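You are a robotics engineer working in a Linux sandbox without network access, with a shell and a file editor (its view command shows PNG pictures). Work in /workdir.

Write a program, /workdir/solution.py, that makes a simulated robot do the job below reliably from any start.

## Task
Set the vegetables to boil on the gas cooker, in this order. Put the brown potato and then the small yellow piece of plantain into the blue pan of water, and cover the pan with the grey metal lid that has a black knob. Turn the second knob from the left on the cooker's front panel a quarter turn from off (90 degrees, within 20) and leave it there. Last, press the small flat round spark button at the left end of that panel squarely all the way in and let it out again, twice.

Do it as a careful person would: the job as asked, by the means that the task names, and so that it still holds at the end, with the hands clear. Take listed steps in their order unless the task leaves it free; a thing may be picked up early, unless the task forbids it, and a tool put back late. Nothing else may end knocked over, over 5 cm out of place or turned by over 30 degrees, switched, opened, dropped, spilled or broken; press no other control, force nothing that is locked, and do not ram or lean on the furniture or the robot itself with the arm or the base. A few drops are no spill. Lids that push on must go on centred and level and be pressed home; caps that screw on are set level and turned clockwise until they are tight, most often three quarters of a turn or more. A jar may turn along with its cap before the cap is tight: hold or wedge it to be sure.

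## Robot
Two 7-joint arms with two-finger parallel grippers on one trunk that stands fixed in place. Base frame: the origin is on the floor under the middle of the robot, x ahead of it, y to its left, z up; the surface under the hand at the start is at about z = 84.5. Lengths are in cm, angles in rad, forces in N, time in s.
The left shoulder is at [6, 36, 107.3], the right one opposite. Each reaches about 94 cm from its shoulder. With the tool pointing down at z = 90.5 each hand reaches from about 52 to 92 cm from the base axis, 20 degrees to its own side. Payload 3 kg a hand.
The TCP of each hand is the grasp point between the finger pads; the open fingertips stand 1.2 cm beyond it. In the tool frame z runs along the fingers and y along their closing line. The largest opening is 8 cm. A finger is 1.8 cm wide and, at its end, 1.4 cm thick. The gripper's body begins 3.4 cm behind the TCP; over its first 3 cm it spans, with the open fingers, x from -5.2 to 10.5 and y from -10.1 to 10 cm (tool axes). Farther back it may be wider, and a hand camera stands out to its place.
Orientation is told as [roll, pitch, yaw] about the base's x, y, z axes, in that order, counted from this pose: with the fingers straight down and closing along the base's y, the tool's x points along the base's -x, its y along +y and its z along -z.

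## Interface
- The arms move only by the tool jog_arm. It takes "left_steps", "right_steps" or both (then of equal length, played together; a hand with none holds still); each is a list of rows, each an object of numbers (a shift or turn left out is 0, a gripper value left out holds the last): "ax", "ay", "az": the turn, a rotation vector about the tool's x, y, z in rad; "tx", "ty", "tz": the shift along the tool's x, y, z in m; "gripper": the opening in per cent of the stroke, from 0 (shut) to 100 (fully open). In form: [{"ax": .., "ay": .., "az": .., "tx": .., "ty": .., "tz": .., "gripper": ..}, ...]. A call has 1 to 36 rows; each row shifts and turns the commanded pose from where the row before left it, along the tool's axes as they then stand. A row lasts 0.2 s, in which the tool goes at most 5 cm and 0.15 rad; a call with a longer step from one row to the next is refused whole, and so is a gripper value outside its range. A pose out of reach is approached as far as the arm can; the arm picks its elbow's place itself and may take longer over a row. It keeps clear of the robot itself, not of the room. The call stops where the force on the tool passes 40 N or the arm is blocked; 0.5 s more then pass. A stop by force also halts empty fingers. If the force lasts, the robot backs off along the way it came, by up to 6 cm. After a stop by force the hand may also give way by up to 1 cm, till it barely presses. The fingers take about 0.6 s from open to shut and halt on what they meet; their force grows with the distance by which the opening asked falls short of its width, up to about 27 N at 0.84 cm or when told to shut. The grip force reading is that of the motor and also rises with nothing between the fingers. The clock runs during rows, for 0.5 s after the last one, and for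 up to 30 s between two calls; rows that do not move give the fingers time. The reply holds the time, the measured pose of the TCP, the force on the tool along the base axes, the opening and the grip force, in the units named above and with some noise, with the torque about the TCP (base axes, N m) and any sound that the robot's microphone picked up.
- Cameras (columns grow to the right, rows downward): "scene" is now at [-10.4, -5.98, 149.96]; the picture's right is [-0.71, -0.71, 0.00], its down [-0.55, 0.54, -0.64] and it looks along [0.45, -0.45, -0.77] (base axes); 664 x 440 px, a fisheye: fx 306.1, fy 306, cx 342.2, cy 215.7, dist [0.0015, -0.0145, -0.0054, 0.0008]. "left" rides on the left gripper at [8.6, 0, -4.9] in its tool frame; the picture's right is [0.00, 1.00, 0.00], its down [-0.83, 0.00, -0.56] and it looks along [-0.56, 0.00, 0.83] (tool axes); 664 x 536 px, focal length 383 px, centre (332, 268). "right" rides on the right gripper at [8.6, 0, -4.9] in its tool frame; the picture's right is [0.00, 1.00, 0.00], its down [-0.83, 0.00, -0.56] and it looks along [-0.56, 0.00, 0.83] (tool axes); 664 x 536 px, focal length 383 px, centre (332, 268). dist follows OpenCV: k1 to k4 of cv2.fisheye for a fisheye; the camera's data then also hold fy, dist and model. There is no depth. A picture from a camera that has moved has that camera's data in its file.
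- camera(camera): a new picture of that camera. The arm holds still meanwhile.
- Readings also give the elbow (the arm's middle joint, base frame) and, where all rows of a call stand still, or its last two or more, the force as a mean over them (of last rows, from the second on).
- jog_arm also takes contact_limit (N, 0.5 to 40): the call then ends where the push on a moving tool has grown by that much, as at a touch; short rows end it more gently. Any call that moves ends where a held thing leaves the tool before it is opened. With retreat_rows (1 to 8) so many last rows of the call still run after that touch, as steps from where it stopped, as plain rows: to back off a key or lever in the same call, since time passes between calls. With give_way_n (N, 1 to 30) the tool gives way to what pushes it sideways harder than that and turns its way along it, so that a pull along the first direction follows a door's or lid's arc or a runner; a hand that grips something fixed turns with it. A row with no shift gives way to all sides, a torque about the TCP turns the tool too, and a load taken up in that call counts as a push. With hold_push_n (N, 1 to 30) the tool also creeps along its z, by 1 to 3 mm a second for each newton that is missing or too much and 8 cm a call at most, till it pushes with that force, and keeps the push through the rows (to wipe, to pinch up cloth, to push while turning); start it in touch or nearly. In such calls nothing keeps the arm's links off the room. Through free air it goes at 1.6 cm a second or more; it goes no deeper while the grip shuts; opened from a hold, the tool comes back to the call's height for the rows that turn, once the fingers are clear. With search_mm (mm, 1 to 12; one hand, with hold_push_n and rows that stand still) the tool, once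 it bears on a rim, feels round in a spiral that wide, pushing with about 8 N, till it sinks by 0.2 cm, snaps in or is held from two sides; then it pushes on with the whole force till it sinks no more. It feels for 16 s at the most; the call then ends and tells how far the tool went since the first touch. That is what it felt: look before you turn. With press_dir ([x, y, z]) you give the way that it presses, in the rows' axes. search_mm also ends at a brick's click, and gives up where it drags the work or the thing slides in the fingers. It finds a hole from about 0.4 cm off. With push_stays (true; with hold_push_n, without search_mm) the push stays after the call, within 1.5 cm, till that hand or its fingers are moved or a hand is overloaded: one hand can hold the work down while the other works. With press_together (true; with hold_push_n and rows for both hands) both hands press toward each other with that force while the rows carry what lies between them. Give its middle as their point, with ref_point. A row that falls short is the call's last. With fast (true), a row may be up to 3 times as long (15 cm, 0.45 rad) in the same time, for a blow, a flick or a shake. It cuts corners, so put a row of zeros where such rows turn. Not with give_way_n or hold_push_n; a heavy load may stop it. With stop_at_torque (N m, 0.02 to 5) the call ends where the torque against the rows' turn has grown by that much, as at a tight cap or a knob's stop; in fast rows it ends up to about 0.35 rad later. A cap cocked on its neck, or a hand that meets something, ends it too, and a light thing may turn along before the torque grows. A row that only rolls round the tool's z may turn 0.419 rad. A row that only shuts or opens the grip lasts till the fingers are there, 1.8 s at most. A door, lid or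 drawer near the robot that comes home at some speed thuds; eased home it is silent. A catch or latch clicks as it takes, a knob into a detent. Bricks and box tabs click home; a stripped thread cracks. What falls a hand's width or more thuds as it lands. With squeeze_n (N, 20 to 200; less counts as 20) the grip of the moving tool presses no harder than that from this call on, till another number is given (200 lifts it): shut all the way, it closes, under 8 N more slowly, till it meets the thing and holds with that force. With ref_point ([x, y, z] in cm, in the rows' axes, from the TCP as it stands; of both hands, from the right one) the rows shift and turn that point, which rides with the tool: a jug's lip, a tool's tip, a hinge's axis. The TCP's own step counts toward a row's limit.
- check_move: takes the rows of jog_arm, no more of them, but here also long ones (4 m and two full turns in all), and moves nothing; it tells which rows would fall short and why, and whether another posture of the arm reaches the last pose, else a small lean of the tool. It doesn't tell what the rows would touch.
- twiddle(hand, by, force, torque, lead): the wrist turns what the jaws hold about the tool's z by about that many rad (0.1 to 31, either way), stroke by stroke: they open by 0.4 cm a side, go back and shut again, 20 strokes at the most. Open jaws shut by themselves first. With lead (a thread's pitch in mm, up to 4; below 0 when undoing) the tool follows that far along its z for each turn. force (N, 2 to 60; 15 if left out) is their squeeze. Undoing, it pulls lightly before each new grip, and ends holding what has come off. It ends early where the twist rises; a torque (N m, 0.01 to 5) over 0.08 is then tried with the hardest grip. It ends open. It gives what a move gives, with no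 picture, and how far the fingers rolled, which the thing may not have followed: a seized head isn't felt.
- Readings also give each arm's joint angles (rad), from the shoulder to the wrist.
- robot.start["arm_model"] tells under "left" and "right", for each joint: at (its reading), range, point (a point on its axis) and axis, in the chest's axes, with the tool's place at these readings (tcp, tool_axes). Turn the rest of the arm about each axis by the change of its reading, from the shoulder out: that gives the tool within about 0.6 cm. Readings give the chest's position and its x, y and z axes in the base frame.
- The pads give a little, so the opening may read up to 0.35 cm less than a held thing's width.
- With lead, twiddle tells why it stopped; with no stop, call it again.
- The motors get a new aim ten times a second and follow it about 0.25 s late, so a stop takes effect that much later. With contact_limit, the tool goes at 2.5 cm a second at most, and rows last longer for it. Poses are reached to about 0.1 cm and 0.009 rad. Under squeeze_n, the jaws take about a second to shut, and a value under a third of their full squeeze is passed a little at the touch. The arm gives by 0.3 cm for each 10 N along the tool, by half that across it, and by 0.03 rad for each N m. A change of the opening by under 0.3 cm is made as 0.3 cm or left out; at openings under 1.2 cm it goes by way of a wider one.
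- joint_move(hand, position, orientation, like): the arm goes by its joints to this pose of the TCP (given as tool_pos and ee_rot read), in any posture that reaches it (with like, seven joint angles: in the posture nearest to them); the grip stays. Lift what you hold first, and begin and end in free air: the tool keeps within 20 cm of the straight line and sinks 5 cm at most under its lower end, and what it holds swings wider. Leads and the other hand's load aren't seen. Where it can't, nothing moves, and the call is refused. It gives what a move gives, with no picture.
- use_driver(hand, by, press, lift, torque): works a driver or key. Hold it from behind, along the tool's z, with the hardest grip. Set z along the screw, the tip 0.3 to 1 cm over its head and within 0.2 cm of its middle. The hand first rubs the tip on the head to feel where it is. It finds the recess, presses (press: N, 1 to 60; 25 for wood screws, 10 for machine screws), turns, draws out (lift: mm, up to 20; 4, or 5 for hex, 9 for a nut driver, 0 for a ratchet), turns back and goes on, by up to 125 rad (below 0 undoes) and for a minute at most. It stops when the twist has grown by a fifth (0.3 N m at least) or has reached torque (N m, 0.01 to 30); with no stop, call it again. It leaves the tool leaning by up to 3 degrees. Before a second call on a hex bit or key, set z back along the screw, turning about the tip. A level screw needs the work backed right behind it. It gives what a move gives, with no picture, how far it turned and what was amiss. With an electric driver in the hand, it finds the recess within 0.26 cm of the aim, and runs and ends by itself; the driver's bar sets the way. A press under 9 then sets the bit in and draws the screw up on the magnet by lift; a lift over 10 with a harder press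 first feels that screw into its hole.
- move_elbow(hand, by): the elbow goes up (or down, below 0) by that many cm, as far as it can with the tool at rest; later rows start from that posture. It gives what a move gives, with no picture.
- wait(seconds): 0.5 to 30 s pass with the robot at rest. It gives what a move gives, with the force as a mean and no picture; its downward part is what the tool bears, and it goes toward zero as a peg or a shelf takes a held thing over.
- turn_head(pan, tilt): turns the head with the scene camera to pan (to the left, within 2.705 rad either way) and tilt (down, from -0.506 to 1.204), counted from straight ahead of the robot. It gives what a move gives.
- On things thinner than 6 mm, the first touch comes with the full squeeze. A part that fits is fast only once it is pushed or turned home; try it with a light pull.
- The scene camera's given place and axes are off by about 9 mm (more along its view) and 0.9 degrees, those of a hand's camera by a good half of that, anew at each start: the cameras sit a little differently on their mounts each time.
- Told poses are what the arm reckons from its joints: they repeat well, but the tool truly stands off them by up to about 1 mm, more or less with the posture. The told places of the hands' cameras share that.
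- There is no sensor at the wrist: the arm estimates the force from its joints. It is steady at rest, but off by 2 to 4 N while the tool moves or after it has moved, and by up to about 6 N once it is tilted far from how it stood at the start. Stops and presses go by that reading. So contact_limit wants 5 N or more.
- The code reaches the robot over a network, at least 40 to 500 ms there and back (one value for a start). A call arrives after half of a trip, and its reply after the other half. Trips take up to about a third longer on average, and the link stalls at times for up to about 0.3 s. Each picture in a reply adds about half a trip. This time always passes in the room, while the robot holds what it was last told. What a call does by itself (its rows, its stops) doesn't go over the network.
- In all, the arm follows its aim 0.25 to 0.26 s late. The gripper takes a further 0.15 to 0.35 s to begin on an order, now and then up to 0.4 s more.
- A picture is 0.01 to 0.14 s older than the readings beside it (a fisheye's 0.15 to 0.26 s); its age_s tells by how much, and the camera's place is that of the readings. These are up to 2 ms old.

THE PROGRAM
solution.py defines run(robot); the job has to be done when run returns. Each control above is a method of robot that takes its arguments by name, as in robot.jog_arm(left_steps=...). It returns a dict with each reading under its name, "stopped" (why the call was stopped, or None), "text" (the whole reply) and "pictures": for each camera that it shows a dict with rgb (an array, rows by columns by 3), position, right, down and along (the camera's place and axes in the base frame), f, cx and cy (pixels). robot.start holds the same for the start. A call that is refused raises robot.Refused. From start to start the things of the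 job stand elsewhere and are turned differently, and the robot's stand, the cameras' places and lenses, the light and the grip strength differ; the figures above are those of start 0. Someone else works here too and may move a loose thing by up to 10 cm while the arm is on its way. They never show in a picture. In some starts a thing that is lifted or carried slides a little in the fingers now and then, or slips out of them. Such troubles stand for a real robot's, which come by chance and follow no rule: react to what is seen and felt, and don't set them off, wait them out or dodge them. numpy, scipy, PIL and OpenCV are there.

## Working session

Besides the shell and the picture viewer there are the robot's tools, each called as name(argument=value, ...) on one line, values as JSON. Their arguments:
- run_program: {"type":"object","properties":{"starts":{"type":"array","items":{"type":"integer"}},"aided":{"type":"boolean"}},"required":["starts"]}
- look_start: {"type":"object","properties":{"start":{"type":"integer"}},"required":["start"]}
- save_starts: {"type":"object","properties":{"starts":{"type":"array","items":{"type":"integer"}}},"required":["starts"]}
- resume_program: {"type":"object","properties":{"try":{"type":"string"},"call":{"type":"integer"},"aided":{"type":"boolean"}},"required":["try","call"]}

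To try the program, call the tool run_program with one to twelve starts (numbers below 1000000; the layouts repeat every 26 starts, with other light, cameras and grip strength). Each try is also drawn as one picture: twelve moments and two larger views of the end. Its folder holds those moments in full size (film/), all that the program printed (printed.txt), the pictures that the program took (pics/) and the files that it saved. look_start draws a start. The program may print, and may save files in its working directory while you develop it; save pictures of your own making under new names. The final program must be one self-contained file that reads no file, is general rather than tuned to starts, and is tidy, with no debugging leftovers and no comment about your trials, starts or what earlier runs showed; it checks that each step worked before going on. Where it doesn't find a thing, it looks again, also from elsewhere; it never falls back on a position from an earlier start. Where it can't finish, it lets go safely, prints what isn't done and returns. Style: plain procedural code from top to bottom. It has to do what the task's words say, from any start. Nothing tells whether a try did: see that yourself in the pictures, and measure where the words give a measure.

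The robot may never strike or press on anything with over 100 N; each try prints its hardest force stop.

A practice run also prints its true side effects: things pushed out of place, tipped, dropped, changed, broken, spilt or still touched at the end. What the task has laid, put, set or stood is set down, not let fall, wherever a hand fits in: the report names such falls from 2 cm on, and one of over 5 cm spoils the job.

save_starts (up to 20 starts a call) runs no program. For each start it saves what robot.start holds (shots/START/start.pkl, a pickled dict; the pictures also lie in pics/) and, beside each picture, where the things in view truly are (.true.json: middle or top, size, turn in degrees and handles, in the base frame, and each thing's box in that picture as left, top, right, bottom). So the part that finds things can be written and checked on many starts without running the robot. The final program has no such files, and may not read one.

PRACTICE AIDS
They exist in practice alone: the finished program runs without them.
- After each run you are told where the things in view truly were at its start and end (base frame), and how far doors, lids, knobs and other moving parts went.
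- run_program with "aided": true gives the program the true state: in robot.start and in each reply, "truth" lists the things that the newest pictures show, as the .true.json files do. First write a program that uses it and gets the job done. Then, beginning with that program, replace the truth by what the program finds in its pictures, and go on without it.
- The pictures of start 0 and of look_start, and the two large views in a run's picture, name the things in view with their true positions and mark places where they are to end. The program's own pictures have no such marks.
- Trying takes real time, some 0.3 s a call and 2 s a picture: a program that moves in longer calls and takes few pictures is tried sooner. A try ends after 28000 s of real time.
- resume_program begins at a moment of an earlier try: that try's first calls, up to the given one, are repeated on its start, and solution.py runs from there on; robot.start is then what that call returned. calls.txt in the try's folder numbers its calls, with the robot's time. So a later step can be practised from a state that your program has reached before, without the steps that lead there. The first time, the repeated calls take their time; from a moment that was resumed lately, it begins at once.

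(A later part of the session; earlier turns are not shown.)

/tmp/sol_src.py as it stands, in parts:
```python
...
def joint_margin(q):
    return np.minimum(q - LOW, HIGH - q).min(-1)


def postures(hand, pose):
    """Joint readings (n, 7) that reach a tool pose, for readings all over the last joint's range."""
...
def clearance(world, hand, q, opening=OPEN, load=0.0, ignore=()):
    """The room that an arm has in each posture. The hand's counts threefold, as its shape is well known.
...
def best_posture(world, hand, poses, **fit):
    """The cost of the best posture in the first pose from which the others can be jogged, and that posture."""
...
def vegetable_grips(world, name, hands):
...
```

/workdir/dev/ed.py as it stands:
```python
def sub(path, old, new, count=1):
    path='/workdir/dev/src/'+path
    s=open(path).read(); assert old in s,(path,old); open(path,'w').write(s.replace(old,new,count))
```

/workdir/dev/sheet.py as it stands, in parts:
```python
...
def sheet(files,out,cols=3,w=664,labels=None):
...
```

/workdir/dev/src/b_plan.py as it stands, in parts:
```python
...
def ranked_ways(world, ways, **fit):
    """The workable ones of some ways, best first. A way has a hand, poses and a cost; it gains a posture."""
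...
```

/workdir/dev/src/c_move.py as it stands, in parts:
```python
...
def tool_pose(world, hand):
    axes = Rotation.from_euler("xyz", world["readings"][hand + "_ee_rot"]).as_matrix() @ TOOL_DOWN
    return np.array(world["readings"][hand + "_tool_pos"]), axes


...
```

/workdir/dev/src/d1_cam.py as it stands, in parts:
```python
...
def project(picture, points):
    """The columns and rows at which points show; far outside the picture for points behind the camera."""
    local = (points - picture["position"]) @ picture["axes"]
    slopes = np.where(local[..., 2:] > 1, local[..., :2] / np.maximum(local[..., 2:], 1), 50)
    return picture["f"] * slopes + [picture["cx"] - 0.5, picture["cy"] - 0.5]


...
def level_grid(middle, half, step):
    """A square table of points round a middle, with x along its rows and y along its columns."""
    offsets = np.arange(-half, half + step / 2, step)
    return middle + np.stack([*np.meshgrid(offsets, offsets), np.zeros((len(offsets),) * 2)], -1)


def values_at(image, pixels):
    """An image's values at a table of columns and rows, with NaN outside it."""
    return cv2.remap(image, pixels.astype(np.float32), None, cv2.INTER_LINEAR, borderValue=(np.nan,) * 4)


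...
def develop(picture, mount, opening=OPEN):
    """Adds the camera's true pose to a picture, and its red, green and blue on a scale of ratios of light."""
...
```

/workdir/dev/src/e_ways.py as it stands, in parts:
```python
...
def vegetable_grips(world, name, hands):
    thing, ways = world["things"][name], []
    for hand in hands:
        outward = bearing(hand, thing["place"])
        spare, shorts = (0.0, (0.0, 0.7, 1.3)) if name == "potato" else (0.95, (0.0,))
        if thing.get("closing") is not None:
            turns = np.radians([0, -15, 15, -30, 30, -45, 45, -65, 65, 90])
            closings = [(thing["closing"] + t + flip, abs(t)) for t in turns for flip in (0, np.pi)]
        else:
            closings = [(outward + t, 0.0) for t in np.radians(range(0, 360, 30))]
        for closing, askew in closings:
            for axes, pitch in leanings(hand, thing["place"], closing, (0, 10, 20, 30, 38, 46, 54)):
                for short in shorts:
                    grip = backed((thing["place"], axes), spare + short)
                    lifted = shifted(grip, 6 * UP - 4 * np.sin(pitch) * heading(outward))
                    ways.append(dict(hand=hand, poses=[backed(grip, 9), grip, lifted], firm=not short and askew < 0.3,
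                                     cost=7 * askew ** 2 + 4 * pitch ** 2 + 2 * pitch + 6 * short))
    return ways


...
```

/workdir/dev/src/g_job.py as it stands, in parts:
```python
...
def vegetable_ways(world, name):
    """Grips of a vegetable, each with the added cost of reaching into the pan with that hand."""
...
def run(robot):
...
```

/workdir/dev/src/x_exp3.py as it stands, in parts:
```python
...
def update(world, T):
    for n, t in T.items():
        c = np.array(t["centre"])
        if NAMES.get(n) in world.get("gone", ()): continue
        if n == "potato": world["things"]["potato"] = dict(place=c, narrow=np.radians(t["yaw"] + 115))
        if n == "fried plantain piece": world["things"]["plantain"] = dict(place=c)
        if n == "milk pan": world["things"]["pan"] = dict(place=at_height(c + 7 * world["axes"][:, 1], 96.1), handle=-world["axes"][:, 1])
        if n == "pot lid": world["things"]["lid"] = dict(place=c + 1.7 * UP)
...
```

```bash
cd /workdir/dev; grep -v "= glimpse\|= sight\|pan_rim" /workdir/runs/126_start250/log.txt | grep -B9 -A3 "plantain_in_hand right" | cut -c1-170 | head -40; grep "plantain_in_hand>snap" /workdir/runs/126_start250/log.txt | head -4; for r in 234 237 243; do grep "press_once" /workdir/runs/126_start$r/log.txt | cut -c1-150; echo; done
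```

```text
95 t180 jog_a r take>set_fingers [6.5, 34.3, 97.7] w 6.0 0.1 F [-1.4, 0.4, -0.3] 
96 t181 jog_a r take>jog [8.4, 35.9, 94.5] w 6.0 0.0 F [-0.6, 1.1, -0.2] 
97 pic 21 right put_in_pan>take>still_there>snap
   = still_there right plantain -> True cpu 0.1
98 t186 jog_a r take>jog [10.7, 37.9, 90.5] w 6.0 0.0 F [-0.7, 2.0, -1.4] 
99 t188 jog_a r take>close_gently>set_fingers [10.7, 37.9, 90.6] w 3.33 11.1 F [-0.7, 2.2, -1.3] 
100 t190 wait r take>close_gently [10.7, 37.9, 90.6] w 3.33 11.1 F [-0.7, 2.2, -1.4] 
101 t192 jog_a r take>jog [10.7, 37.9, 91.4] w 3.29 11.4 F [-1.5, 0.7, -0.1] 
102 pic 22 right put_in_pan>take>holds>plantain_in_hand>snap
   = plantain_in_hand right -> False cpu 0.0
103 t194 jog_a r take>release>set_fingers [10.7, 37.9, 91.4] w 4.69 0.1 F [-1.3, 0.8, 0.3] 
104 t197 jog_a r take>release>jog [6.5, 34.3, 97.6] w 4.69 0.0 F [0.1, -0.1, 0.3] 
105 t198 jog_a r take>release>set_fingers [6.5, 34.3, 97.6] w 7.99 0.2 F [0.0, 0.0, 0.3] 
--
115 t212 jog_a r take>set_fingers [6.6, 34.2, 97.8] w 5.99 0.0 F [-0.4, 0.9, 0.6] 
116 t214 jog_a r take>jog [8.3, 35.8, 94.6] w 5.99 0.1 F [-1.5, 0.9, -0.2] 
117 pic 27 right put_in_pan>take>still_there>snap
   = still_there right plantain -> True cpu 0.1
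118 t218 jog_a r take>jog [10.6, 37.9, 90.5] w 5.99 0.0 F [0.1, 1.5, 1.4] 
119 t220 jog_a r take>close_gently>set_fingers [10.7, 37.9, 90.6] w 3.31 10.0 F [0.1, 1.7, 1.4] 
120 t222 wait r take>close_gently [10.7, 37.9, 90.6] w 3.31 9.5 F [0.0, 1.8, 1.6] 
121 t224 jog_a r take>jog [10.7, 37.9, 91.4] w 3.31 9.7 F [0.9, 1.3, -1.2] 
122 pic 28 right put_in_pan>take>holds>plantain_in_hand>snap
   = plantain_in_hand right -> False cpu 0.0
123 t226 jog_a r take>release>set_fingers [10.7, 37.9, 91.4] w 4.71 0.0 F [0.0, 1.8, 0.6] 
124 t228 jog_a r take>release>jog [6.5, 34.2, 97.7] w 4.71 0.1 F [-0.3, 0.7, -0.9] 
125 t230 jog_a r take>release>set_fingers [6.5, 34.1, 97.6] w 8.0 0.1 F [-0.6, 0.9, -0.4] 
--
136 t246 jog_a r take>set_fingers [6.6, 34.0, 97.7] w 6.0 0.0 F [-1.4, 0.5, -0.8] 
137 t247 jog_a r take>jog [8.5, 35.5, 94.6] w 6.0 0.1 F [-0.7, 1.3, 0.6] 
138 pic 33 right put_in_pan>take>still_there>snap
   = still_there right plantain -> True cpu 0.1
139 t252 jog_a r take>jog [10.7, 37.6, 90.5] w 6.0 0.1 F [0.5, 2.1, -0.3] 
140 t254 jog_a r take>close_gently>set_fingers [10.7, 37.6, 90.6] w 3.3 10.6 F [-0.9, 1.1, 0.0] 
141 t256 wait r take>close_gently [10.7, 37.6, 90.6] w 3.3 10.7 F [-0.9, 1.1, -0.1] 
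142 t258 jog_a r take>jog [10.7, 37.6, 91.3] w 3.3 10.6 F [-1.0, 0.8, -1.6] 
143 pic 34 right put_in_pan>take>holds>plantain_in_hand>snap
   = plantain_in_hand right -> False cpu 0.0
144 t260 jog_a r take>release>set_fingers [10.8, 37.6, 91.4] w 4.7 0.0 F [-0.5, 1.1, -0.8] 
145 t262 jog_a r take>release>jog [6.6, 34.0, 97.8] w 4.7 0.1 F [-0.3, 3.1, 0.2] 
102 pic 22 right put_in_pan>take>holds>plantain_in_hand>snap
122 pic 28 right put_in_pan>take>holds>plantain_in_hand>snap
143 pic 34 right put_in_pan>take>holds>plantain_in_hand>snap
163 pic 40 right put_in_pan>take>holds>plantain_in_hand>snap
159 t275 jog_a l press_once>jog [-1.4, 15.3, 80.1] w 0.0 30.6 F [-0.9, 2.0, 0.7] 
160 t276 jog_a l press_once [-1.2, 15.3, 80.0] w 0.0 29.8 F [-1.1, 0.2, 3.7] 
161 t278 jog_a l press_once [-1.0, 15.3, 80.1] w 0.0 30.7 F [-2.0, 0.8, 3.0] 
162 t279 jog_a l press_once [-0.9, 15.3, 80.0] w 0.0 30.4 F [-0.8, -0.1, 2.2] 
163 t280 jog_a l press_once [-0.8, 15.3, 80.0] w 0.0 30.1 F [-1.7, 1.8, 1.3] 
164 t281 jog_a l press_once [-0.6, 15.3, 80.0] w 0.0 30.4 F [-1.5, 2.2, 3.3] heard: click 
165 t282 jog_a l press_once [-0.6, 15.3, 79.9] w 0.93 1.7 F [-1.9, 2.9, 1.1] STOP stopped in row 2 (left hand): the force on the tool passed its limit
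166 t284 jog_a l press_once>jog [-2.2, 15.3, 80.3] w 0.0 0.1 F [0.2, -0.5, 0.4] 
167 t285 jog_a l press_once>jog [-1.4, 15.3, 80.0] w 0.0 0.0 F [-0.2, -0.1, 3.1] 
168 t286 jog_a l press_once [-1.2, 15.3, 80.0] w 0.0 0.1 F [0.1, 0.2, 2.8] 
169 t287 jog_a l press_once [-1.0, 15.3, 80.0] w 0.0 0.0 F [0.6, 0.8, 3.0] 
170 t288 jog_a l press_once [-0.8, 15.3, 80.0] w 0.0 0.0 F [-0.9, 1.3, 3.0] 
171 t289 jog_a l press_once [-0.8, 15.3, 80.0] w 0.0 0.1 F [-2.4, 1.6, 2.9] 
172 t291 jog_a l press_once [-0.5, 15.3, 79.9] w 0.0 0.4 F [-2.0, 2.8, 3.6] heard: click 
173 t293 jog_a l press_once [-0.5, 15.3, 79.9] w 0.0 0.1 F [-10.6, 11.6, 7.2] 
174 t294 jog_a l press_once>jog [-1.8, 15.4, 80.2] w 0.0 0.0 F [0.2, 0.5, 2.3] 

201 t393 jog_a l press_once>jog [-1.4, 15.3, 80.1] w 0.0 26.5 F [0.0, 3.3, -1.8] 
202 t394 jog_a l press_once [-1.2, 15.4, 80.1] w 0.0 26.6 F [-0.7, 3.2, -1.7] 
203 t396 jog_a l press_once [-1.0, 15.4, 80.0] w 0.0 26.7 F [-1.3, 3.7, -1.3] 
204 t397 jog_a l press_once [-0.9, 15.3, 80.0] w 0.0 26.4 F [-1.2, 3.1, -1.9] 
205 t399 jog_a l press_once [-0.7, 15.4, 79.9] w 0.0 26.4 F [-2.5, 2.2, -1.8] 
206 t400 jog_a l press_once [-0.5, 15.4, 79.9] w 0.0 26.9 F [-3.4, 1.8, -2.0] heard: click 
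207 t401 jog_a l press_once [-0.5, 15.4, 79.9] w 0.57 3.3 F [-2.6, 3.6, -2.6] STOP stopped in row 2 (left hand): the force on the tool passed its limi
208 t403 jog_a l press_once>jog [-2.3, 15.2, 80.2] w 0.0 0.0 F [0.5, 3.0, -1.2] 
209 t404 jog_a l press_once>jog [-1.4, 15.3, 80.1] w 0.0 0.1 F [-1.7, 3.1, -1.1] 
210 t405 jog_a l press_once [-1.2, 15.4, 80.0] w 0.0 0.1 F [-1.5, 2.3, -1.3] 
211 t406 jog_a l press_once [-1.0, 15.3, 80.0] w 0.0 0.1 F [-2.3, 2.4, -0.6] 
212 t408 jog_a l press_once [-0.9, 15.4, 80.0] w 0.0 0.0 F [-2.2, 2.3, -1.3] 
213 t409 jog_a l press_once [-0.7, 15.3, 79.9] w 0.0 0.1 F [-2.2, 3.1, 0.3] 
214 t410 jog_a l press_once [-0.6, 15.3, 79.9] w 0.0 0.0 F [-3.4, 2.0, -1.2] heard: click 
215 t412 jog_a l press_once [-0.4, 15.3, 79.9] w 0.0 0.0 F [-12.8, 4.9, 3.2] 
216 t414 jog_a l press_once>jog [-1.9, 15.3, 80.2] w 0.0 0.1 F [-0.4, 2.3, -2.3] 

169 t288 jog_a l press_once>jog [-1.4, 15.3, 80.1] w 0.0 30.6 F [-0.8, -0.4, -1.9] 
170 t289 jog_a l press_once [-1.3, 15.3, 80.0] w 0.0 30.2 F [-0.7, 0.2, -1.8] 
171 t290 jog_a l press_once [-1.0, 15.3, 80.0] w 0.0 30.3 F [-0.4, 0.6, -0.7] 
172 t291 jog_a l press_once [-0.9, 15.4, 80.0] w 0.0 30.4 F [-0.4, 0.0, -0.8] 
173 t292 jog_a l press_once [-0.8, 15.3, 79.9] w 0.0 30.4 F [-2.9, 0.8, 0.5] heard: click 
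174 t294 jog_a l press_once [-0.6, 15.3, 79.9] w 0.0 30.4 F [-11.3, 3.9, 4.1] 
175 t296 jog_a l press_once>jog [-1.9, 15.2, 80.2] w 0.0 30.2 F [1.9, 1.5, -0.1] 
176 t296 jog_a l press_once>jog [-1.3, 15.4, 80.1] w 0.0 29.7 F [0.1, 1.0, -1.2] 
177 t298 jog_a l press_once [-1.2, 15.4, 80.0] w 0.0 30.4 F [-0.3, 0.9, 0.0] 
178 t299 jog_a l press_once [-1.0, 15.4, 80.0] w 0.0 30.4 F [-0.4, 0.9, -0.6] 
179 t300 jog_a l press_once [-0.9, 15.4, 80.0] w 0.0 30.5 F [-1.8, 1.0, 0.0] 
180 t301 jog_a l press_once [-0.8, 15.4, 80.0] w 0.0 30.7 F [-1.9, -0.1, 1.4] heard: click 
181 t302 jog_a l press_once [-0.7, 15.4, 80.0] w 0.0 30.7 F [-0.9, 0.4, 0.9] STOP stopped in row 2 (left hand): the force on the tool passed its limit
182 t303 jog_a l press_once>jog [-2.2, 15.4, 80.2] w 0.0 0.1 F [2.1, 1.2, 0.1] 
```

```bash
cd /workdir/dev; cat > w10.py <<'E'
import sys, glob, os, numpy as np, shots, cv2, sheet
src="\n\n".join(open('src/'+f).read() for f in "a_kin.py b_plan.py c_move.py d1_cam.py d2_hob.py d3_things.py e_ways.py g_job.py".split())
S={}; exec(src,S); globals().update(S)
ims=[];T=[]
for d in sorted(sum((glob.glob(f'/workdir/runs/{a}_*') for a in sys.argv[1:]),[])):
    D=shots.run(os.path.basename(d)); row=[]
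    for i,s in enumerate(D['shots']):
        if 'plantain_in_hand' in s['tag'] and len(row)<3:
            h=s['hand']; p=develop(shots.pic(s),np.median(s['state']['mounts'][h],axis=0),s['r'][h+'_gripper_width'])
            position,axes=tool_pose(dict(readings=s['r']),h)
            pixels = project(p, position + level_grid(0, 0.7, 0.1) @ p["axes"].T + 0.8 * axes[:, 2])
            red, green, blue = np.median(values_at(p["tones"], pixels), axis=(0, 1))
            row.append('%.2f %.2f'%(green-blue,green-(red+blue)/2))
            if len(row)==1:
                im=p['rgb'][...,::-1].copy(); a,b=pixels[0,0].astype(int),pixels[-1,-1].astype(int); cv2.rectangle(im,tuple(a.tolist()),tuple(b.tolist()),(0,255,0),1); ims.append(im[250:,130:530]); T.append(os.path.basename(d)[-3:]+' '+row[0])
    print(os.path.basename(d),*row,sep=' | ')
sheet.sheet(ims[-16:],'/workdir/view/a.png',4,320,T[-16:])
E
python w10.py 029 076 124 125 126
```

```text
029_start11 | 1.75 0.47 | 1.79 0.39 | 1.74 0.43
029_start12 | 1.53 0.43 | 1.57 0.44 | 1.31 0.34
029_start13 | 1.47 0.39 | 1.54 0.43 | 1.52 0.43
029_start16 | 1.55 0.43 | 1.57 0.43 | 1.49 0.41
029_start26 | 1.43 0.38 | 1.31 0.35 | 1.69 0.49
029_start36 | 1.66 0.46 | 1.68 0.47 | 1.69 0.46
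029_start4 | 1.50 0.40 | 1.57 0.45 | 1.55 0.43
029_start9 | 1.53 0.47 | 1.49 0.40 | 1.55 0.44
076_start13 | 1.48 0.40 | 1.55 0.43 | 1.50 0.40
076_start3 | 1.50 0.37 | 1.53 0.37 | 1.51 0.40
076_start5 | 1.37 0.25 | 1.45 0.28 | 1.60 0.35
076_start6 | 1.58 0.42 | 1.57 0.42 | 1.38 0.34
076_start7 | 1.51 0.36 | 1.53 0.37 | 1.60 0.43
076_start8 | 1.42 0.32 | 1.22 0.22 | 1.33 0.27
124_start221 | 1.47 0.38 | 1.40 0.31 | 1.44 0.37
124_start222 | 1.88 0.33 | 1.86 0.34 | 1.65 0.38
124_start223 | 1.45 0.36 | 1.45 0.37 | 1.71 0.47
124_start225 | 1.72 0.44 | 1.65 0.41 | 1.49 0.34
124_start226
124_start228 | 1.58 0.43 | 1.55 0.42 | 1.56 0.44
125_start229 | 1.31 0.27 | 1.39 0.32 | 1.51 0.37
125_start230 | 1.36 0.27 | 1.45 0.33 | 1.42 0.35
125_start231 | 1.66 0.34 | 1.76 0.30 | 1.83 0.21
125_start232 | 1.48 0.42 | 1.47 0.44 | 1.55 0.43
125_start233 | 1.53 0.35 | 1.55 0.37 | 1.70 0.43
125_start252 | 1.56 0.42 | 1.52 0.38 | 1.48 0.38
126_start234 | 1.07 0.21 | 1.11 0.21 | 1.60 0.44
126_start235 | 1.36 0.35 | 1.48 0.41 | 1.49 0.40
126_start237 | 1.83 0.38 | 1.82 0.35 | 1.72 0.46
126_start238 | 1.54 0.45 | 1.56 0.44 | 1.43 0.41
126_start243 | 1.74 0.49 | 1.71 0.47 | 1.49 0.36
126_start244 | 1.36 0.37 | 1.45 0.37 | 1.51 0.43
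126_start246 | 1.36 0.27 | 1.29 0.24 | 1.40 0.30
126_start247 | 1.47 0.35 | 1.46 0.35 | 1.50 0.37
126_start250 | nan nan | nan nan | nan nan
126_start253 | 1.63 0.48 | 1.63 0.50 | 1.72 0.42
```

View /workdir/view/a.png

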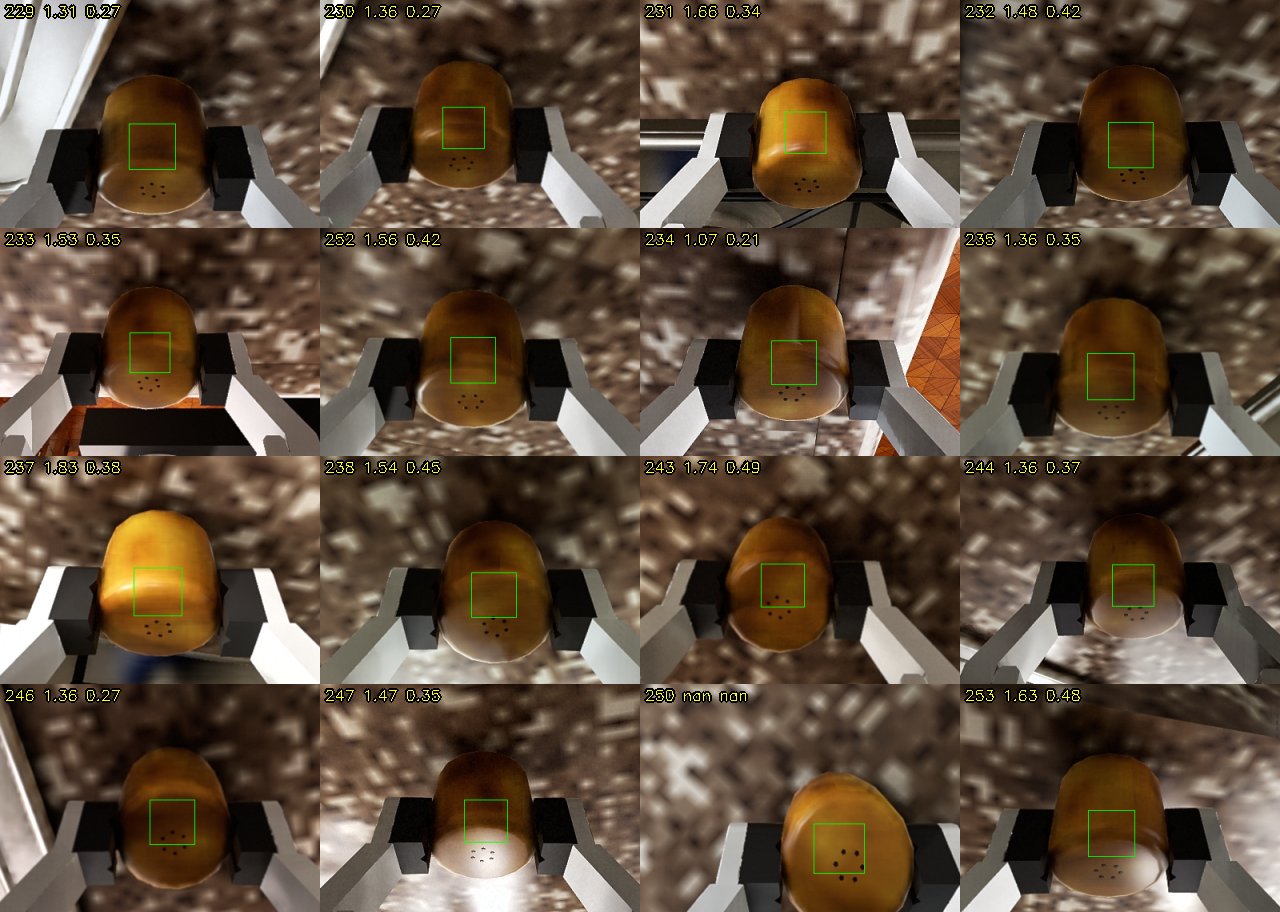

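```bash
cd /workdir/dev; grep -v "= glimpse\|= sight\|pan_rim\| pic " /workdir/runs/126_start247/log.txt | grep "measure\|reach ->\|take\|draw\|carry\|lower" | cut -c1-170 | head -60
```

```text
   = reach -> {'hand': 'right', 'cost': 0.0, 'total': 1.03} cpu 0.5
   = reach -> {'hand': 'right', 'cost': 0.0, 'total': 0.94} cpu 0.1
   = reach -> {'hand': 'right', 'cost': 0.0, 'total': 0.2} cpu 0.0
   = reach -> {'hand': 'right', 'cost': 0.0, 'total': 1.71} cpu 0.1
   = reach -> {'hand': 'right', 'cost': 0.0, 'total': 0.87} cpu 0.2
   = reach -> {'hand': 'right', 'cost': 0.0, 'total': 0.28} cpu 0.1
   = reach -> {'hand': 'right', 'cost': 0.0, 'total': 0.07} cpu 0.1
   = reach -> {'hand': 'right', 'cost': 0.0, 'total': 0.91} cpu 0.0
   = reach -> {'hand': 'right', 'cost': 0.0, 'total': 0.11} cpu 0.1
   = reach -> {'hand': 'right', 'cost': 0.0, 'total': 0.24} cpu 0.1
   = reach -> {'hand': 'right', 'cost': 0.0, 'total': 0.85} cpu 0.1
   = reach -> {'hand': 'right', 'cost': 2.0, 'total': 2.55} cpu 0.1
   = measure potato -> {'place': [37.75, 37.54, 91.03], 'closing': 1.83} cpu 0.0
   = reach -> None cpu 0.5
   = reach -> {'hand': 'right', 'cost': 2.0, 'total': 2.38} cpu 0.1
   = measure potato -> {'place': [37.74, 37.53, 91.0], 'closing': 4.97} cpu 0.0
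   = reach -> None cpu 0.5
   = reach -> {'hand': 'right', 'cost': 2.0, 'total': 2.37} cpu 0.1
   = measure potato -> {'place': [37.75, 37.55, 91.04], 'closing': 4.97} cpu 0.0
   = reach -> None cpu 0.5
   = reach -> {'hand': 'right', 'cost': 2.0, 'total': 2.36} cpu 0.1
   = measure potato -> {'place': [37.75, 37.54, 91.05], 'closing': 1.75} cpu 0.0
   = reach -> None cpu 0.5
   = reach -> {'hand': 'right', 'cost': 2.0, 'total': 2.36} cpu 0.1
   = measure potato -> {'place': [37.75, 37.54, 91.07], 'closing': 4.89} cpu 0.0
77 t118 joint r take>reach>travel [28.4, 34.8, 98.6] w 8.01 0.1 F [-0.6, 1.7, 0.8] 
78 t119 joint r take>reach>travel [30.2, 33.9, 97.1] w 8.01 0.0 F [-0.9, 1.4, 1.6] 
   = reach -> {'hand': 'right', 'firm': False, 'cost': 13.72, 'total': 21.03} cpu 0.5
80 t121 jog_a r take>set_fingers [30.2, 34.0, 97.1] w 8.01 0.0 F [-0.2, 1.8, 1.8] 
81 t122 jog_a r take>jog [33.1, 35.3, 94.7] w 8.01 0.0 F [-0.8, 0.7, 0.1] 
83 t126 jog_a r take>jog [36.8, 37.1, 92.0] w 8.01 0.0 F [-0.6, -0.1, -0.8] 
84 t128 jog_a r take>set_fingers [36.9, 37.1, 92.0] w 5.35 37.2 F [-0.5, -0.6, 0.2] 
85 t130 jog_a r take>jog [36.8, 37.0, 92.6] w 5.35 36.7 F [-1.4, 0.5, 0.0] 
86 t132 jog_a r carry>jog [33.7, 36.3, 97.8] w 5.35 36.8 F [0.4, 1.2, -1.4] 
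87 t134 joint r lower_into_pan>reach>travel [30.7, 25.3, 98.9] w 5.35 37.3 F [-0.7, 2.2, -1.7] 
88 t136 joint r lower_into_pan>reach>travel [22.0, 14.3, 103.2] w 5.35 37.2 F [-0.5, 2.0, -1.5] 
89 t138 joint r lower_into_pan>reach>travel [18.5, 4.4, 103.9] w 5.35 36.6 F [-0.3, 0.3, -1.5] 
   = reach -> {'hand': 'right', 'cost': 0.0, 'total': 5.04} cpu 0.4
91 t140 jog_a r lower_into_pan>jog [18.6, 4.5, 99.7] w 5.35 37.0 F [-1.0, 0.6, -0.7] 
92 t144 jog_a r lower_into_pan>jog [18.7, 4.4, 93.5] w 5.35 36.4 F [1.2, 0.1, 1.5] STOP stopped in row 17 (right hand): the force on the tool changed by as much as was as
93 t145 jog_a r lower_into_pan>release>set_fingers [18.7, 4.4, 93.5] w 6.64 0.0 F [-0.3, 0.8, 1.0] 
94 t147 jog_a r lower_into_pan>release>jog [18.6, 4.5, 103.9] w 6.64 0.1 F [-1.4, 0.5, -0.5] 
95 t149 jog_a r lower_into_pan>release>set_fingers [18.6, 4.4, 103.9] w 8.01 0.1 F [-0.8, -0.1, -0.2] 
   = reach -> {'hand': 'right', 'cost': 0.0, 'total': 1.84} cpu 0.1
   = reach -> {'hand': 'right', 'cost': 0.0, 'total': 0.64} cpu 0.1
   = measure plantain -> {'place': [12.71, 30.14, 89.91], 'closing': None} cpu 0.0
110 t170 joint r take>reach>travel [10.6, 28.2, 98.8] w 8.01 0.1 F [-1.0, -0.5, -0.4] 
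111 t172 joint r take>reach>travel [12.7, 30.2, 99.9] w 8.01 0.1 F [-0.6, 0.3, 0.5] 
   = reach -> {'hand': 'right', 'firm': True, 'cost': 0.0, 'total': 1.46} cpu 0.3
113 t174 jog_a r take>set_fingers [12.7, 30.2, 99.9] w 5.99 0.2 F [-0.7, 0.1, 0.7] 
114 t175 jog_a r take>jog [12.7, 30.1, 95.8] w 5.99 0.0 F [-0.1, 1.0, -0.6] 
116 t177 jog_a r take>release>set_fingers [12.7, 30.1, 95.9] w 7.0 0.1 F [0.8, 1.3, -1.0] 
117 t178 jog_a r take>release>jog [12.7, 30.0, 99.8] w 7.0 0.0 F [-0.6, 0.5, 0.5] 
118 t180 jog_a r take>release>set_fingers [12.7, 30.1, 99.8] w 8.01 0.1 F [-0.6, -0.2, 0.7] 
   = reach -> {'hand': 'right', 'cost': 0.0, 'total': 0.3} cpu 0.1
   = measure plantain -> {'place': [19.77, 33.55, 89.93], 'closing': None} cpu 0.0
126 t192 jog_a r take>reach>jog [19.8, 33.4, 99.8] w 8.01 0.0 F [-0.1, -0.4, -1.8] 
   = reach -> {'hand': 'right', 'firm': True, 'cost': 0.0, 'total': 1.47} cpu 0.4
128 t195 jog_a r take>set_fingers [19.8, 33.5, 99.8] w 5.99 0.0 F [-0.4, -1.6, 0.3] 
129 t196 jog_a r take>jog [19.8, 33.5, 95.8] w 5.99 0.1 F [1.6, 2.6, -0.2] 
```

```bash
cd /workdir/dev; cat > w11.py <<'E'
import sys, glob, os, numpy as np, shots, time
src="\n\n".join(open('src/'+f).read() for f in "a_kin.py b_plan.py c_move.py d1_cam.py d2_hob.py d3_things.py e_ways.py g_job.py".split())
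S={}; exec(src,S); globals().update(S)
D=shots.run('126_start247'); s=[s for s in D['shots'] if 'take>still' in s['tag']][0]
w=dict(s['state'],readings=s['r'],held=None,parked=set()); w['in pan']={}
p0=w['things']['potato']['place'].copy(); print(p0,w['things']['potato']['closing'])
for dz in (-0.3,0,0.3):
  row=[]
  for du in (-0.5,0,0.5,1.0,1.5):
    w['things']['potato']['place']=p0+[du,0,dz]; t=time.process_time()
    r=ranked_ways(w,vegetable_ways(w,'potato'),opening=8.0,ignore=('potato','other arm'))
    if r:
        g=r[0]['poses'][1]; row.append('%.0f p%.0f s%.1f (%.0fs)'%(r[0]['total'],np.degrees(np.arccos(-g[1][2,2])),np.linalg.norm(g[0]-w['things']['potato']['place']),time.process_time()-t))
    else: row.append('None')
  print(dz,*row,sep=' | ')
E
python w11.py; sed -n 1,181p src/a_kin.py
```

```text
[ 96.31522423 -11.35362601  91.07119929] 4.886921905584122
-0.3 | None | None | None | None | None
0 | 14 p46 s1.3 (1s) | 21 p54 s1.3 (1s) | None | None | None
0.3 | 14 p46 s1.3 (1s) | 18 p54 s1.3 (1s) | None | None | None
"""Potato and plantain into the pan, lid on, gas knob a quarter turn, spark button twice.

Lengths are in cm and angles in rad. A pose is a pair (position, axes) in the base frame.
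The cooker's frame has its origin on the floor under the second knob: u runs into the
cooker, v to its left and z up.
"""
import itertools

import cv2
import numpy as np
from scipy.ndimage import gaussian_filter, gaussian_filter1d, label, median_filter
from scipy.optimize import least_squares
from scipy.spatial.distance import cdist
from scipy.spatial.transform import Rotation


# ---------------------------------------------------------------- geometry

UP = np.array([0.0, 0.0, 1.0])
TOOL_DOWN = np.diag([-1.0, 1.0, -1.0])


def unit(v):
    return v / (np.linalg.norm(v, axis=-1, keepdims=True) + 1e-12)


def dot(a, b):
    return (a * b).sum(-1)


def turn(vector):
    return Rotation.from_rotvec(vector).as_matrix()


def turn_between(axes, goal):
    """The rotation vector that takes these axes to the goal, in the base frame."""
    return Rotation.from_matrix(goal @ np.swapaxes(axes, -1, -2)).as_rotvec()


def heading(angle):
    return np.stack([np.cos(angle), np.sin(angle), np.zeros_like(angle)], -1)


def apart(a, b):
    """Level distance between two points."""
    return np.hypot(a[0] - b[0], a[1] - b[1])


def at_height(point, z):
    return np.array([point[0], point[1], z])


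def between(start, goal, step, step_turn):
    """Poses along the straight way from one pose to another, the first left out."""
    rotation = turn_between(start[1], goal[1])
    count = int(max(np.linalg.norm(goal[0] - start[0]) / step, np.linalg.norm(rotation) / step_turn)) + 1
    return [(start[0] + (goal[0] - start[0]) * i / count, turn(rotation * i / count) @ start[1])
            for i in range(1, count + 1)]


def subdivided(poses, step, step_turn):
    return [p for start, goal in zip(poses, poses[1:]) for p in between(start, goal, step, step_turn)]


def to_base(world, points):
    return world["origin"] + np.asarray(points, float) @ world["axes"].T


def to_cooker(world, points):
    return (points - world["origin"]) @ world["axes"]


# ---------------------------------------------------------------- the arms

HANDS = ("left", "right")
OTHER = {"left": "right", "right": "left"}
MIRROR = {"right": np.array([1.0, 1.0, 1.0]), "left": np.array([1.0, -1.0, 1.0])}
SHOULDER = np.array([6.0, -36.0, 107.3])      # the right one; the left arm is its mirror image
UPPER_ARM, FOREARM, ELBOW_OFFSET, WRIST_OFFSET, HAND_LENGTH = 31.6, 38.4, 8.25, 8.8, 20.7
SENSE = np.array([1, 1, 1, -1, 1, -1, 1])
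LOW = np.array([-2.862, -1.728, -2.862, 0.45, -2.862, -0.576, -3.648])
HIGH = np.array([2.862, 1.728, 2.862, 3.037, 2.862, 3.124, 2.077])
OPEN = 8.0

# Balls that cover an arm: link (7 is the tool), middle in that link's axes, radius.
BALLS = np.array([
    (0, 0, 0, -19, 6.3), (0, 0, 0, -12, 6.3), (0, 0, -3, -6, 6.3), (0, 0, -7, 0, 6.3),
    (1, 0, 0, 0, 6.3), (1, 0, 0, 7, 6.3), (1, 0, -6, 3, 6.3), (1, 0, -12, 0, 6.3), (1, 0, -18, 0, 6.3),
    (2, 0, 0, -8, 6.2), (2, 4, 3, -4, 6.0), (2, 8.25, 7, 0, 5.8),
    (3, 0, 0, 0, 5.8), (3, 0, 0, 7, 5.8), (3, -4, 4, 3, 6.0), (3, -8.25, 9, 0, 6.2),
    (4, 0, 0, -24, 6.0), (4, 0, 3.5, -19, 5.2), (4, 0, 7, -14.5, 4.3), (4, 0, 8.5, -10, 4.1),
    (4, 0, 8.5, -5.5, 4.5), (4, 0, 8.2, 0, 5.4),
    (5, 0, 0, 0, 5.3), (5, 4.4, 0, 0, 5.3), (5, 8.8, 3.5, 0, 5.3), (5, 8.8, -2, 0, 5.0),
    (7, 0, 0, -13.5, 5.0), (7, 0, -6.3, -12.3, 3.0),
    *[(7, 0, y, z, 3.1) for y in (-7.7, -3.8, 0, 3.8, 7.7) for z in (-6.3, -8.5)],
    (7, 9.2, 0, -6.1, 2.2), (7, 5.5, 0, -8.5, 2.0), (7, -3.6, 0, -6.3, 2.4)])
LINK, RADII = BALLS[:, 0].astype(int), BALLS[:, 4]
MOVING = LINK >= 2
OWN_PAIRS = np.argwhere((LINK[:, None] <= 1) & (LINK >= 5) | (LINK[:, None] <= 3) & (LINK == 7)).T


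def link_frames(hand, q):
    """Origins (n, 8, 3) and axes (n, 8, 3, 3) of the seven links and the tool."""
    angles = np.atleast_2d(q) * SENSE + [0, 0, 0, 0, 0, np.pi, np.pi / 4]
    chain = ((0, 0, 0), (0, 0, -1), (0, UPPER_ARM, 1), (ELBOW_OFFSET, 0, 1),
             (-ELBOW_OFFSET, FOREARM, -1), (0, 0, 1), (WRIST_OFFSET, 0, 1))
    x, y, z = (np.tile(axis, (len(angles), 1)) for axis in np.eye(3))
    origin = np.tile(SHOULDER, (len(angles), 1))
    origins, axes = [], []
    for (a, d, twist), angle in zip(chain, angles.T):
        if twist:
            y, z = twist * z, -twist * y
        origin = origin + a * x + d * z
        c, s = np.cos(angle)[:, None], np.sin(angle)[:, None]
        x, y = c * x + s * y, c * y - s * x
        origins.append(origin)
        axes.append(np.stack([x, y, z], -1))
    origins.append(origin + HAND_LENGTH * z)
    axes.append(np.stack([(y - x) / np.sqrt(2), -(x + y) / np.sqrt(2) * MIRROR[hand][1], z], -1))
    return np.stack(origins, 1) * MIRROR[hand], np.stack(axes, 1) * MIRROR[hand][:, None]


def joint_margin(q):
    return np.minimum(q - LOW, HIGH - q).min(-1)


def postures(hand, pose):
    """Joint readings (n, 7) that reach a tool pose, for readings all over the last joint's range."""
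    rolls = np.linspace(LOW[6], HIGH[6], 100)
    tx, ty, tz = (pose[1] * MIRROR[hand][:, None] * MIRROR[hand]).T
    x6 = -np.cos(rolls)[:, None] * tx + np.sin(rolls)[:, None] * ty
    span = pose[0] * MIRROR[hand] - HAND_LENGTH * tz - WRIST_OFFSET * x6 - SHOULDER
    upper, fore = np.hypot(UPPER_ARM, ELBOW_OFFSET), np.hypot(FOREARM, ELBOW_OFFSET)
    found = []
    with np.errstate(invalid="ignore", divide="ignore"):
        q4 = (np.arctan(ELBOW_OFFSET / UPPER_ARM) + np.arctan(ELBOW_OFFSET / FOREARM)
              + np.arccos((dot(span, span) - upper ** 2 - fore ** 2) / (2 * upper * fore)))
        c4, s4 = np.cos(q4)[:, None], -np.sin(q4)[:, None]
        across = UPPER_ARM * s4 + ELBOW_OFFSET * (c4 - 1)
        along = UPPER_ARM * c4 - ELBOW_OFFSET * s4 + FOREARM
        a, b = dot(span, x6), -span @ tz
        for branch in (1, -1):
            wrist = np.arctan2(a, b) + branch * np.arccos(along[:, 0] / np.hypot(a, b))
            c6, s6 = np.cos(wrist)[:, None], np.sin(wrist)[:, None]
            x5, y4 = c6 * x6 + s6 * tz, s6 * x6 - c6 * tz
            x4 = (span - along * y4) / across
            q5 = np.arctan2(-dot(x5, np.cross(x4, y4)), dot(x5, x4))
            q6 = (np.pi + 2 - wrist) % (2 * np.pi) - 2
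            x3, z3 = c4 * x4 - s4 * y4, s4 * x4 + c4 * y4
            for flip in (1, -1):
                q1, q2 = np.arctan2(flip * z3[:, 1], flip * z3[:, 0]), flip * np.arccos(z3[:, 2])
                x2 = np.stack([np.cos(q2) * np.cos(q1), np.cos(q2) * np.sin(q1), -np.sin(q2)], -1)
                q3 = np.arctan2(x3[:, 1] * np.cos(q1) - x3[:, 0] * np.sin(q1), dot(x3, x2))
                found.append(np.stack([q1, q2, q3, q4, q5, q6, rolls], -1))
        found = np.concatenate(found)
        return found[(joint_margin(found) > 0.08) & (np.abs(found[:, 2]) < 1.65)]


def follow(hand, q, poses):
    """Joint readings (poses, n, 7) as arms in n postures jog through close poses, and their worst misses."""
    track, miss = [], np.zeros(len(q))
    for position, goal in poses:
        for _ in range(2):
            origins, axes = link_frames(hand, q)
            spin = axes[:, :7, :, 2] * SENSE[:, None] * MIRROR[hand][1]
            rates = np.concatenate([np.cross(spin, origins[:, 7:] - origins[:, :7]) / 100, spin], 2)
            error = np.c_[(position - origins[:, 7]) / 100, turn_between(axes[:, 7], goal)]
            normal = np.swapaxes(rates, 1, 2) @ rates + 1e-5 * np.eye(6)
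            q = q + (rates @ np.linalg.solve(normal, error[..., None]))[..., 0]
        miss = np.maximum(miss, 100 * np.linalg.norm(error[:, :3], axis=1))
        track.append(q)
    return np.array(track), miss


def arm_balls(hand, q):
    """Middles (n, balls, 3) of the balls that cover an arm, and the tool's positions and axes."""
    origins, axes = link_frames(hand, q)
    local = BALLS[:, 1:4] * np.where(LINK[:, None] == 7, MIRROR[hand], 1)
    return origins[:, LINK] + np.einsum("nbij,bj->nbi", axes[:, LINK], local), origins[:, 7], axes[:, 7]
```

```bash
cd /workdir/dev; python - <<'E'
from ed import sub
sub('e_ways.py','(0.0, (0.0, 0.7, 1.3))','(0.0, (0.0, 0.7, 1.3, 1.8))')
sub('e_ways.py','(0, 10, 20, 30, 38, 46, 54)):','(0, 10, 20, 30, 38, 44, 50, 56, 62)):')
E
python w11.py
```

```text
[ 96.31522423 -11.35362601  91.07119929] 4.886921905584122
-0.3 | 16 p50 s1.3 (1s) | 18 p50 s1.8 (1s) | None | None | None
0 | 15 p50 s1.3 (1s) | 18 p50 s1.8 (1s) | None | None | None
0.3 | 15 p50 s1.3 (1s) | 17 p50 s1.8 (1s) | None | None | None
```

```bash
cd /workdir/dev; cat >> w11.py <<'E'
w['things']['potato']['place']=p0+[0.5,0,0]
fit=dict(opening=8.0,ignore=('potato','other arm'))
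import collections
best={}
for way in vegetable_grips(w,'potato',['right']):
    g=way['poses'][1]; q=postures('right',g)
    key=(round(np.degrees(np.arccos(-g[1][2,2]))),round(np.linalg.norm(g[0]-w['things']['potato']['place']),1))
    if len(q):
        c=clearance(w,'right',q,**fit); others=[len(postures('right',p)) for p in way['poses']]
        best[key]=max(best.get(key,(-99,)),(round(c.max(),1),round(joint_margin(q[c.argmax()]),2),others,round(way['cost'],1),best_posture(w,'right',way['poses'],**fit)[0]))
for k in sorted(best): print(k,best[k])
E
python w11.py | tail -n +5
```

```text
/workdir/dev/w11.py:22: RuntimeWarning: invalid value encountered in arccos
  key=(round(np.degrees(np.arccos(-g[1][2,2]))),round(np.linalg.norm(g[0]-w['things']['potato']['place']),1))
Traceback (most recent call last):
  File "/workdir/dev/w11.py", line 22, in <module>
    key=(round(np.degrees(np.arccos(-g[1][2,2]))),round(np.linalg.norm(g[0]-w['things']['potato']['place']),1))
         ~~~~~^^^^^^^^^^^^^^^^^^^^^^^^^^^^^^^^^^^
ValueError: cannot convert float NaN to integer
```

```bash
cd /workdir/dev; sed -i 's/key=(round(np.degrees(np.arccos(-g\[1\]\[2,2\])))/key=(round(np.degrees(np.arccos(min(1,-g[1][2,2]))))/' w11.py; python w11.py | tail -n +5 | sed 's/np.float64//g'
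```

```text
(50, (1.8)) ((2.9), (0.12), [17, 4, 14], (16.1), (inf))
(56, (1.3)) ((0.2), (0.1), [30, 2, 16], (14.1), inf)
(56, (1.8)) ((1.1), (0.12), [38, 16, 30], (16.6), (inf))
(62, (1.3)) ((-2.2), (0.12), [97, 2, 29], (15.1), inf)
(62, (1.8)) ((2.4), (0.12), [28, 3, 19], (19.6), (inf))
```

```bash
cd /workdir/dev; python - <<'E'
from ed import sub
sub('e_ways.py','(0.0, (0.0, 0.7, 1.3, 1.8))','(0.0, (0.0, 0.7, 1.3, 1.8, 2.2))')
E
for r in 237 238 243 247; do echo == $r; grep "= glimpse potato\|sight potato -> None\|measure p\| pic " /workdir/runs/126_start$r/log.txt | awk '/measure plantain/{print;exit} {print}' | grep -v "glimpse potato -> None" | cut -c1-90 | awk '/measure potato/{print; f=1} /measure plantain/{print} !f{print}' | head -32; done; echo == 244;  grep "= glimpse lid\|sight lid -> None\|measure l" /workdir/runs/126_start244/log.txt | head -12
```

```text
== 237
12 pic 0 left survey>survey>search>snap
   = glimpse potato -> [20.84, 19.4, 91.2] cpu 0.1
22 pic 1 right put_in_pan>view_pan>look_round>snap
24 pic 2 right put_in_pan>view_pan>look_round>snap
26 pic 3 right put_in_pan>view_pan>look_round>snap
39 pic 4 left put_in_pan>locate>inspect>look_round>snap
   = glimpse potato -> [17.38, 7.56, 91.2] cpu 0.0
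42 pic 5 left put_in_pan>locate>inspect>look_round>snap
   = sight potato -> None cpu 0.0
44 pic 6 left put_in_pan>locate>search>snap
   = glimpse potato -> [20.7, 19.38, 91.2] cpu 0.1
47 pic 7 left put_in_pan>locate>inspect>look_round>snap
   = glimpse potato -> [17.26, 7.65, 91.2] cpu 0.1
50 pic 8 left put_in_pan>locate>inspect>look_round>snap
   = sight potato -> None cpu 0.0
52 pic 9 left put_in_pan>locate>search>snap
   = glimpse potato -> [38.12, 40.88, 91.2] cpu 0.1
55 pic 10 left put_in_pan>locate>inspect>look_round>snap
   = glimpse potato -> [37.59, 41.09, 91.2] cpu 0.0
57 pic 11 left put_in_pan>locate>inspect>look_round>snap
   = glimpse potato -> [38.29, 40.75, 91.2] cpu 0.0
59 pic 12 left put_in_pan>locate>inspect>look_round>snap
   = glimpse potato -> [38.4, 40.91, 91.2] cpu 0.0
   = measure potato -> {'place': [38.64, 40.93, 91.19], 'closing': 1.13} cpu 0.0
   = measure plantain -> {'place': [9.45, 34.78, 90.07], 'closing': None} cpu 0.0
== 238
9 pic 0 right survey>survey>search>snap
   = glimpse potato -> [22.39, 19.78, 91.2] cpu 0.1
12 pic 1 right put_in_pan>view_pan>look_round>snap
14 pic 2 right put_in_pan>view_pan>look_round>snap
16 pic 3 right put_in_pan>view_pan>look_round>snap
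   = glimpse potato -> [17.61, 26.03, 91.2] cpu 0.1
21 pic 4 right put_in_pan>locate>inspect>look_round>snap
   = sight potato -> None cpu 0.0
23 pic 5 right put_in_pan>locate>search>snap
   = glimpse potato -> [22.24, 19.73, 91.2] cpu 0.1
26 pic 6 right put_in_pan>locate>inspect>look_round>snap
   = sight potato -> None cpu 0.0
38 pic 7 left put_in_pan>locate>search>snap
   = glimpse potato -> [33.64, 42.64, 91.2] cpu 0.1
41 pic 8 left put_in_pan>locate>inspect>look_round>snap
   = glimpse potato -> [33.73, 42.64, 91.2] cpu 0.0
43 pic 9 left put_in_pan>locate>inspect>look_round>snap
   = glimpse potato -> [33.93, 42.55, 91.2] cpu 0.1
45 pic 10 left put_in_pan>locate>inspect>look_round>snap
   = glimpse potato -> [33.86, 42.48, 91.2] cpu 0.1
   = measure potato -> {'place': [34.49, 42.06, 90.87], 'closing': 0.52} cpu 0.0
   = measure plantain -> {'place': [13.44, 37.72, 89.91], 'closing': None} cpu 0.0
== 243
11 pic 0 left survey>survey>search>snap
   = glimpse potato -> [22.11, 21.32, 91.2] cpu 0.1
22 pic 1 right put_in_pan>view_pan>look_round>snap
24 pic 2 right put_in_pan>view_pan>look_round>snap
26 pic 3 right put_in_pan>view_pan>look_round>snap
   = glimpse potato -> [16.28, 26.79, 91.2] cpu 0.1
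   = glimpse potato -> [16.65, 26.22, 91.2] cpu 0.1
29 pic 4 right put_in_pan>locate>inspect>look_round>snap
   = sight potato -> None cpu 0.1
31 pic 5 right put_in_pan>locate>search>snap
   = glimpse potato -> [28.41, 38.37, 91.2] cpu 0.1
42 pic 6 left put_in_pan>locate>inspect>look_round>snap
   = glimpse potato -> [29.66, 39.09, 91.2] cpu 0.0
44 pic 7 left put_in_pan>locate>inspect>look_round>snap
   = glimpse potato -> [29.66, 37.76, 91.2] cpu 0.0
46 pic 8 left put_in_pan>locate>inspect>look_round>snap
   = glimpse potato -> [29.45, 38.44, 91.2] cpu 0.0
   = measure potato -> {'place': [30.86, 38.55, 91.26], 'closing': 1.22} cpu 0.0
   = measure plantain -> {'place': [14.08, 39.42, 90.1], 'closing': None} cpu 0.0
== 247
7 pic 0 right survey>survey>search>snap
   = glimpse potato -> [8.53, 20.64, 91.2] cpu 0.1
9 pic 1 right survey>survey>search>snap
11 pic 2 right survey>survey>search>snap
15 pic 3 right put_in_pan>view_pan>look_round>snap
17 pic 4 right put_in_pan>view_pan>look_round>snap
19 pic 5 right put_in_pan>view_pan>look_round>snap
   = glimpse potato -> [17.77, 26.67, 91.2] cpu 0.1
   = glimpse potato -> [17.88, 25.88, 91.2] cpu 0.1
   = glimpse potato -> [15.76, 26.76, 91.2] cpu 0.1
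24 pic 6 right put_in_pan>locate>inspect>look_round>snap
   = glimpse potato -> [20.01, 18.85, 91.2] cpu 0.0
27 pic 7 right put_in_pan>locate>inspect>look_round>snap
   = glimpse potato -> [19.31, 7.28, 91.2] cpu 0.0
30 pic 8 right put_in_pan>locate>inspect>look_round>snap
   = sight potato -> None cpu 0.0
32 pic 9 right put_in_pan>locate>search>snap
   = glimpse potato -> [10.05, 20.78, 91.2] cpu 0.1
35 pic 10 right put_in_pan>locate>inspect>look_round>snap
   = glimpse potato -> [20.33, 19.09, 91.2] cpu 0.0
38 pic 11 right put_in_pan>locate>inspect>look_round>snap
   = sight potato -> None cpu 0.0
40 pic 12 right put_in_pan>locate>search>snap
   = glimpse potato -> [37.38, 38.19, 91.2] cpu 0.1
44 pic 13 right put_in_pan>locate>inspect>look_round>snap
   = glimpse potato -> [38.33, 38.65, 91.2] cpu 0.0
46 pic 14 right put_in_pan>locate>inspect>look_round>snap
   = glimpse potato -> [37.48, 38.28, 91.2] cpu 0.0
48 pic 15 right put_in_pan>locate>inspect>look_round>snap
   = glimpse potato -> [37.37, 37.99, 91.2] cpu 0.0
   = measure potato -> {'place': [37.75, 37.54, 91.03], 'closing': 1.83} cpu 0.0
   = measure potato -> {'place': [37.74, 37.53, 91.0], 'closing': 4.97} cpu 0.0
== 244
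   = glimpse lid -> None cpu 0.1
   = glimpse lid -> None cpu 0.2
   = glimpse lid -> [5.0, -4.68, 91.7] cpu 0.0
   = glimpse lid -> None cpu 0.0
   = sight lid -> None cpu 0.0
   = glimpse lid -> [4.82, -5.1, 91.7] cpu 0.0
   = glimpse lid -> None cpu 0.0
   = sight lid -> None cpu 0.0
   = glimpse lid -> [26.21, -17.06, 91.7] cpu 0.0
   = glimpse lid -> [26.22, -17.08, 91.7] cpu 0.0
   = glimpse lid -> [26.03, -17.05, 91.7] cpu 0.0
   = glimpse lid -> [26.31, -17.1, 91.7] cpu 0.0
```

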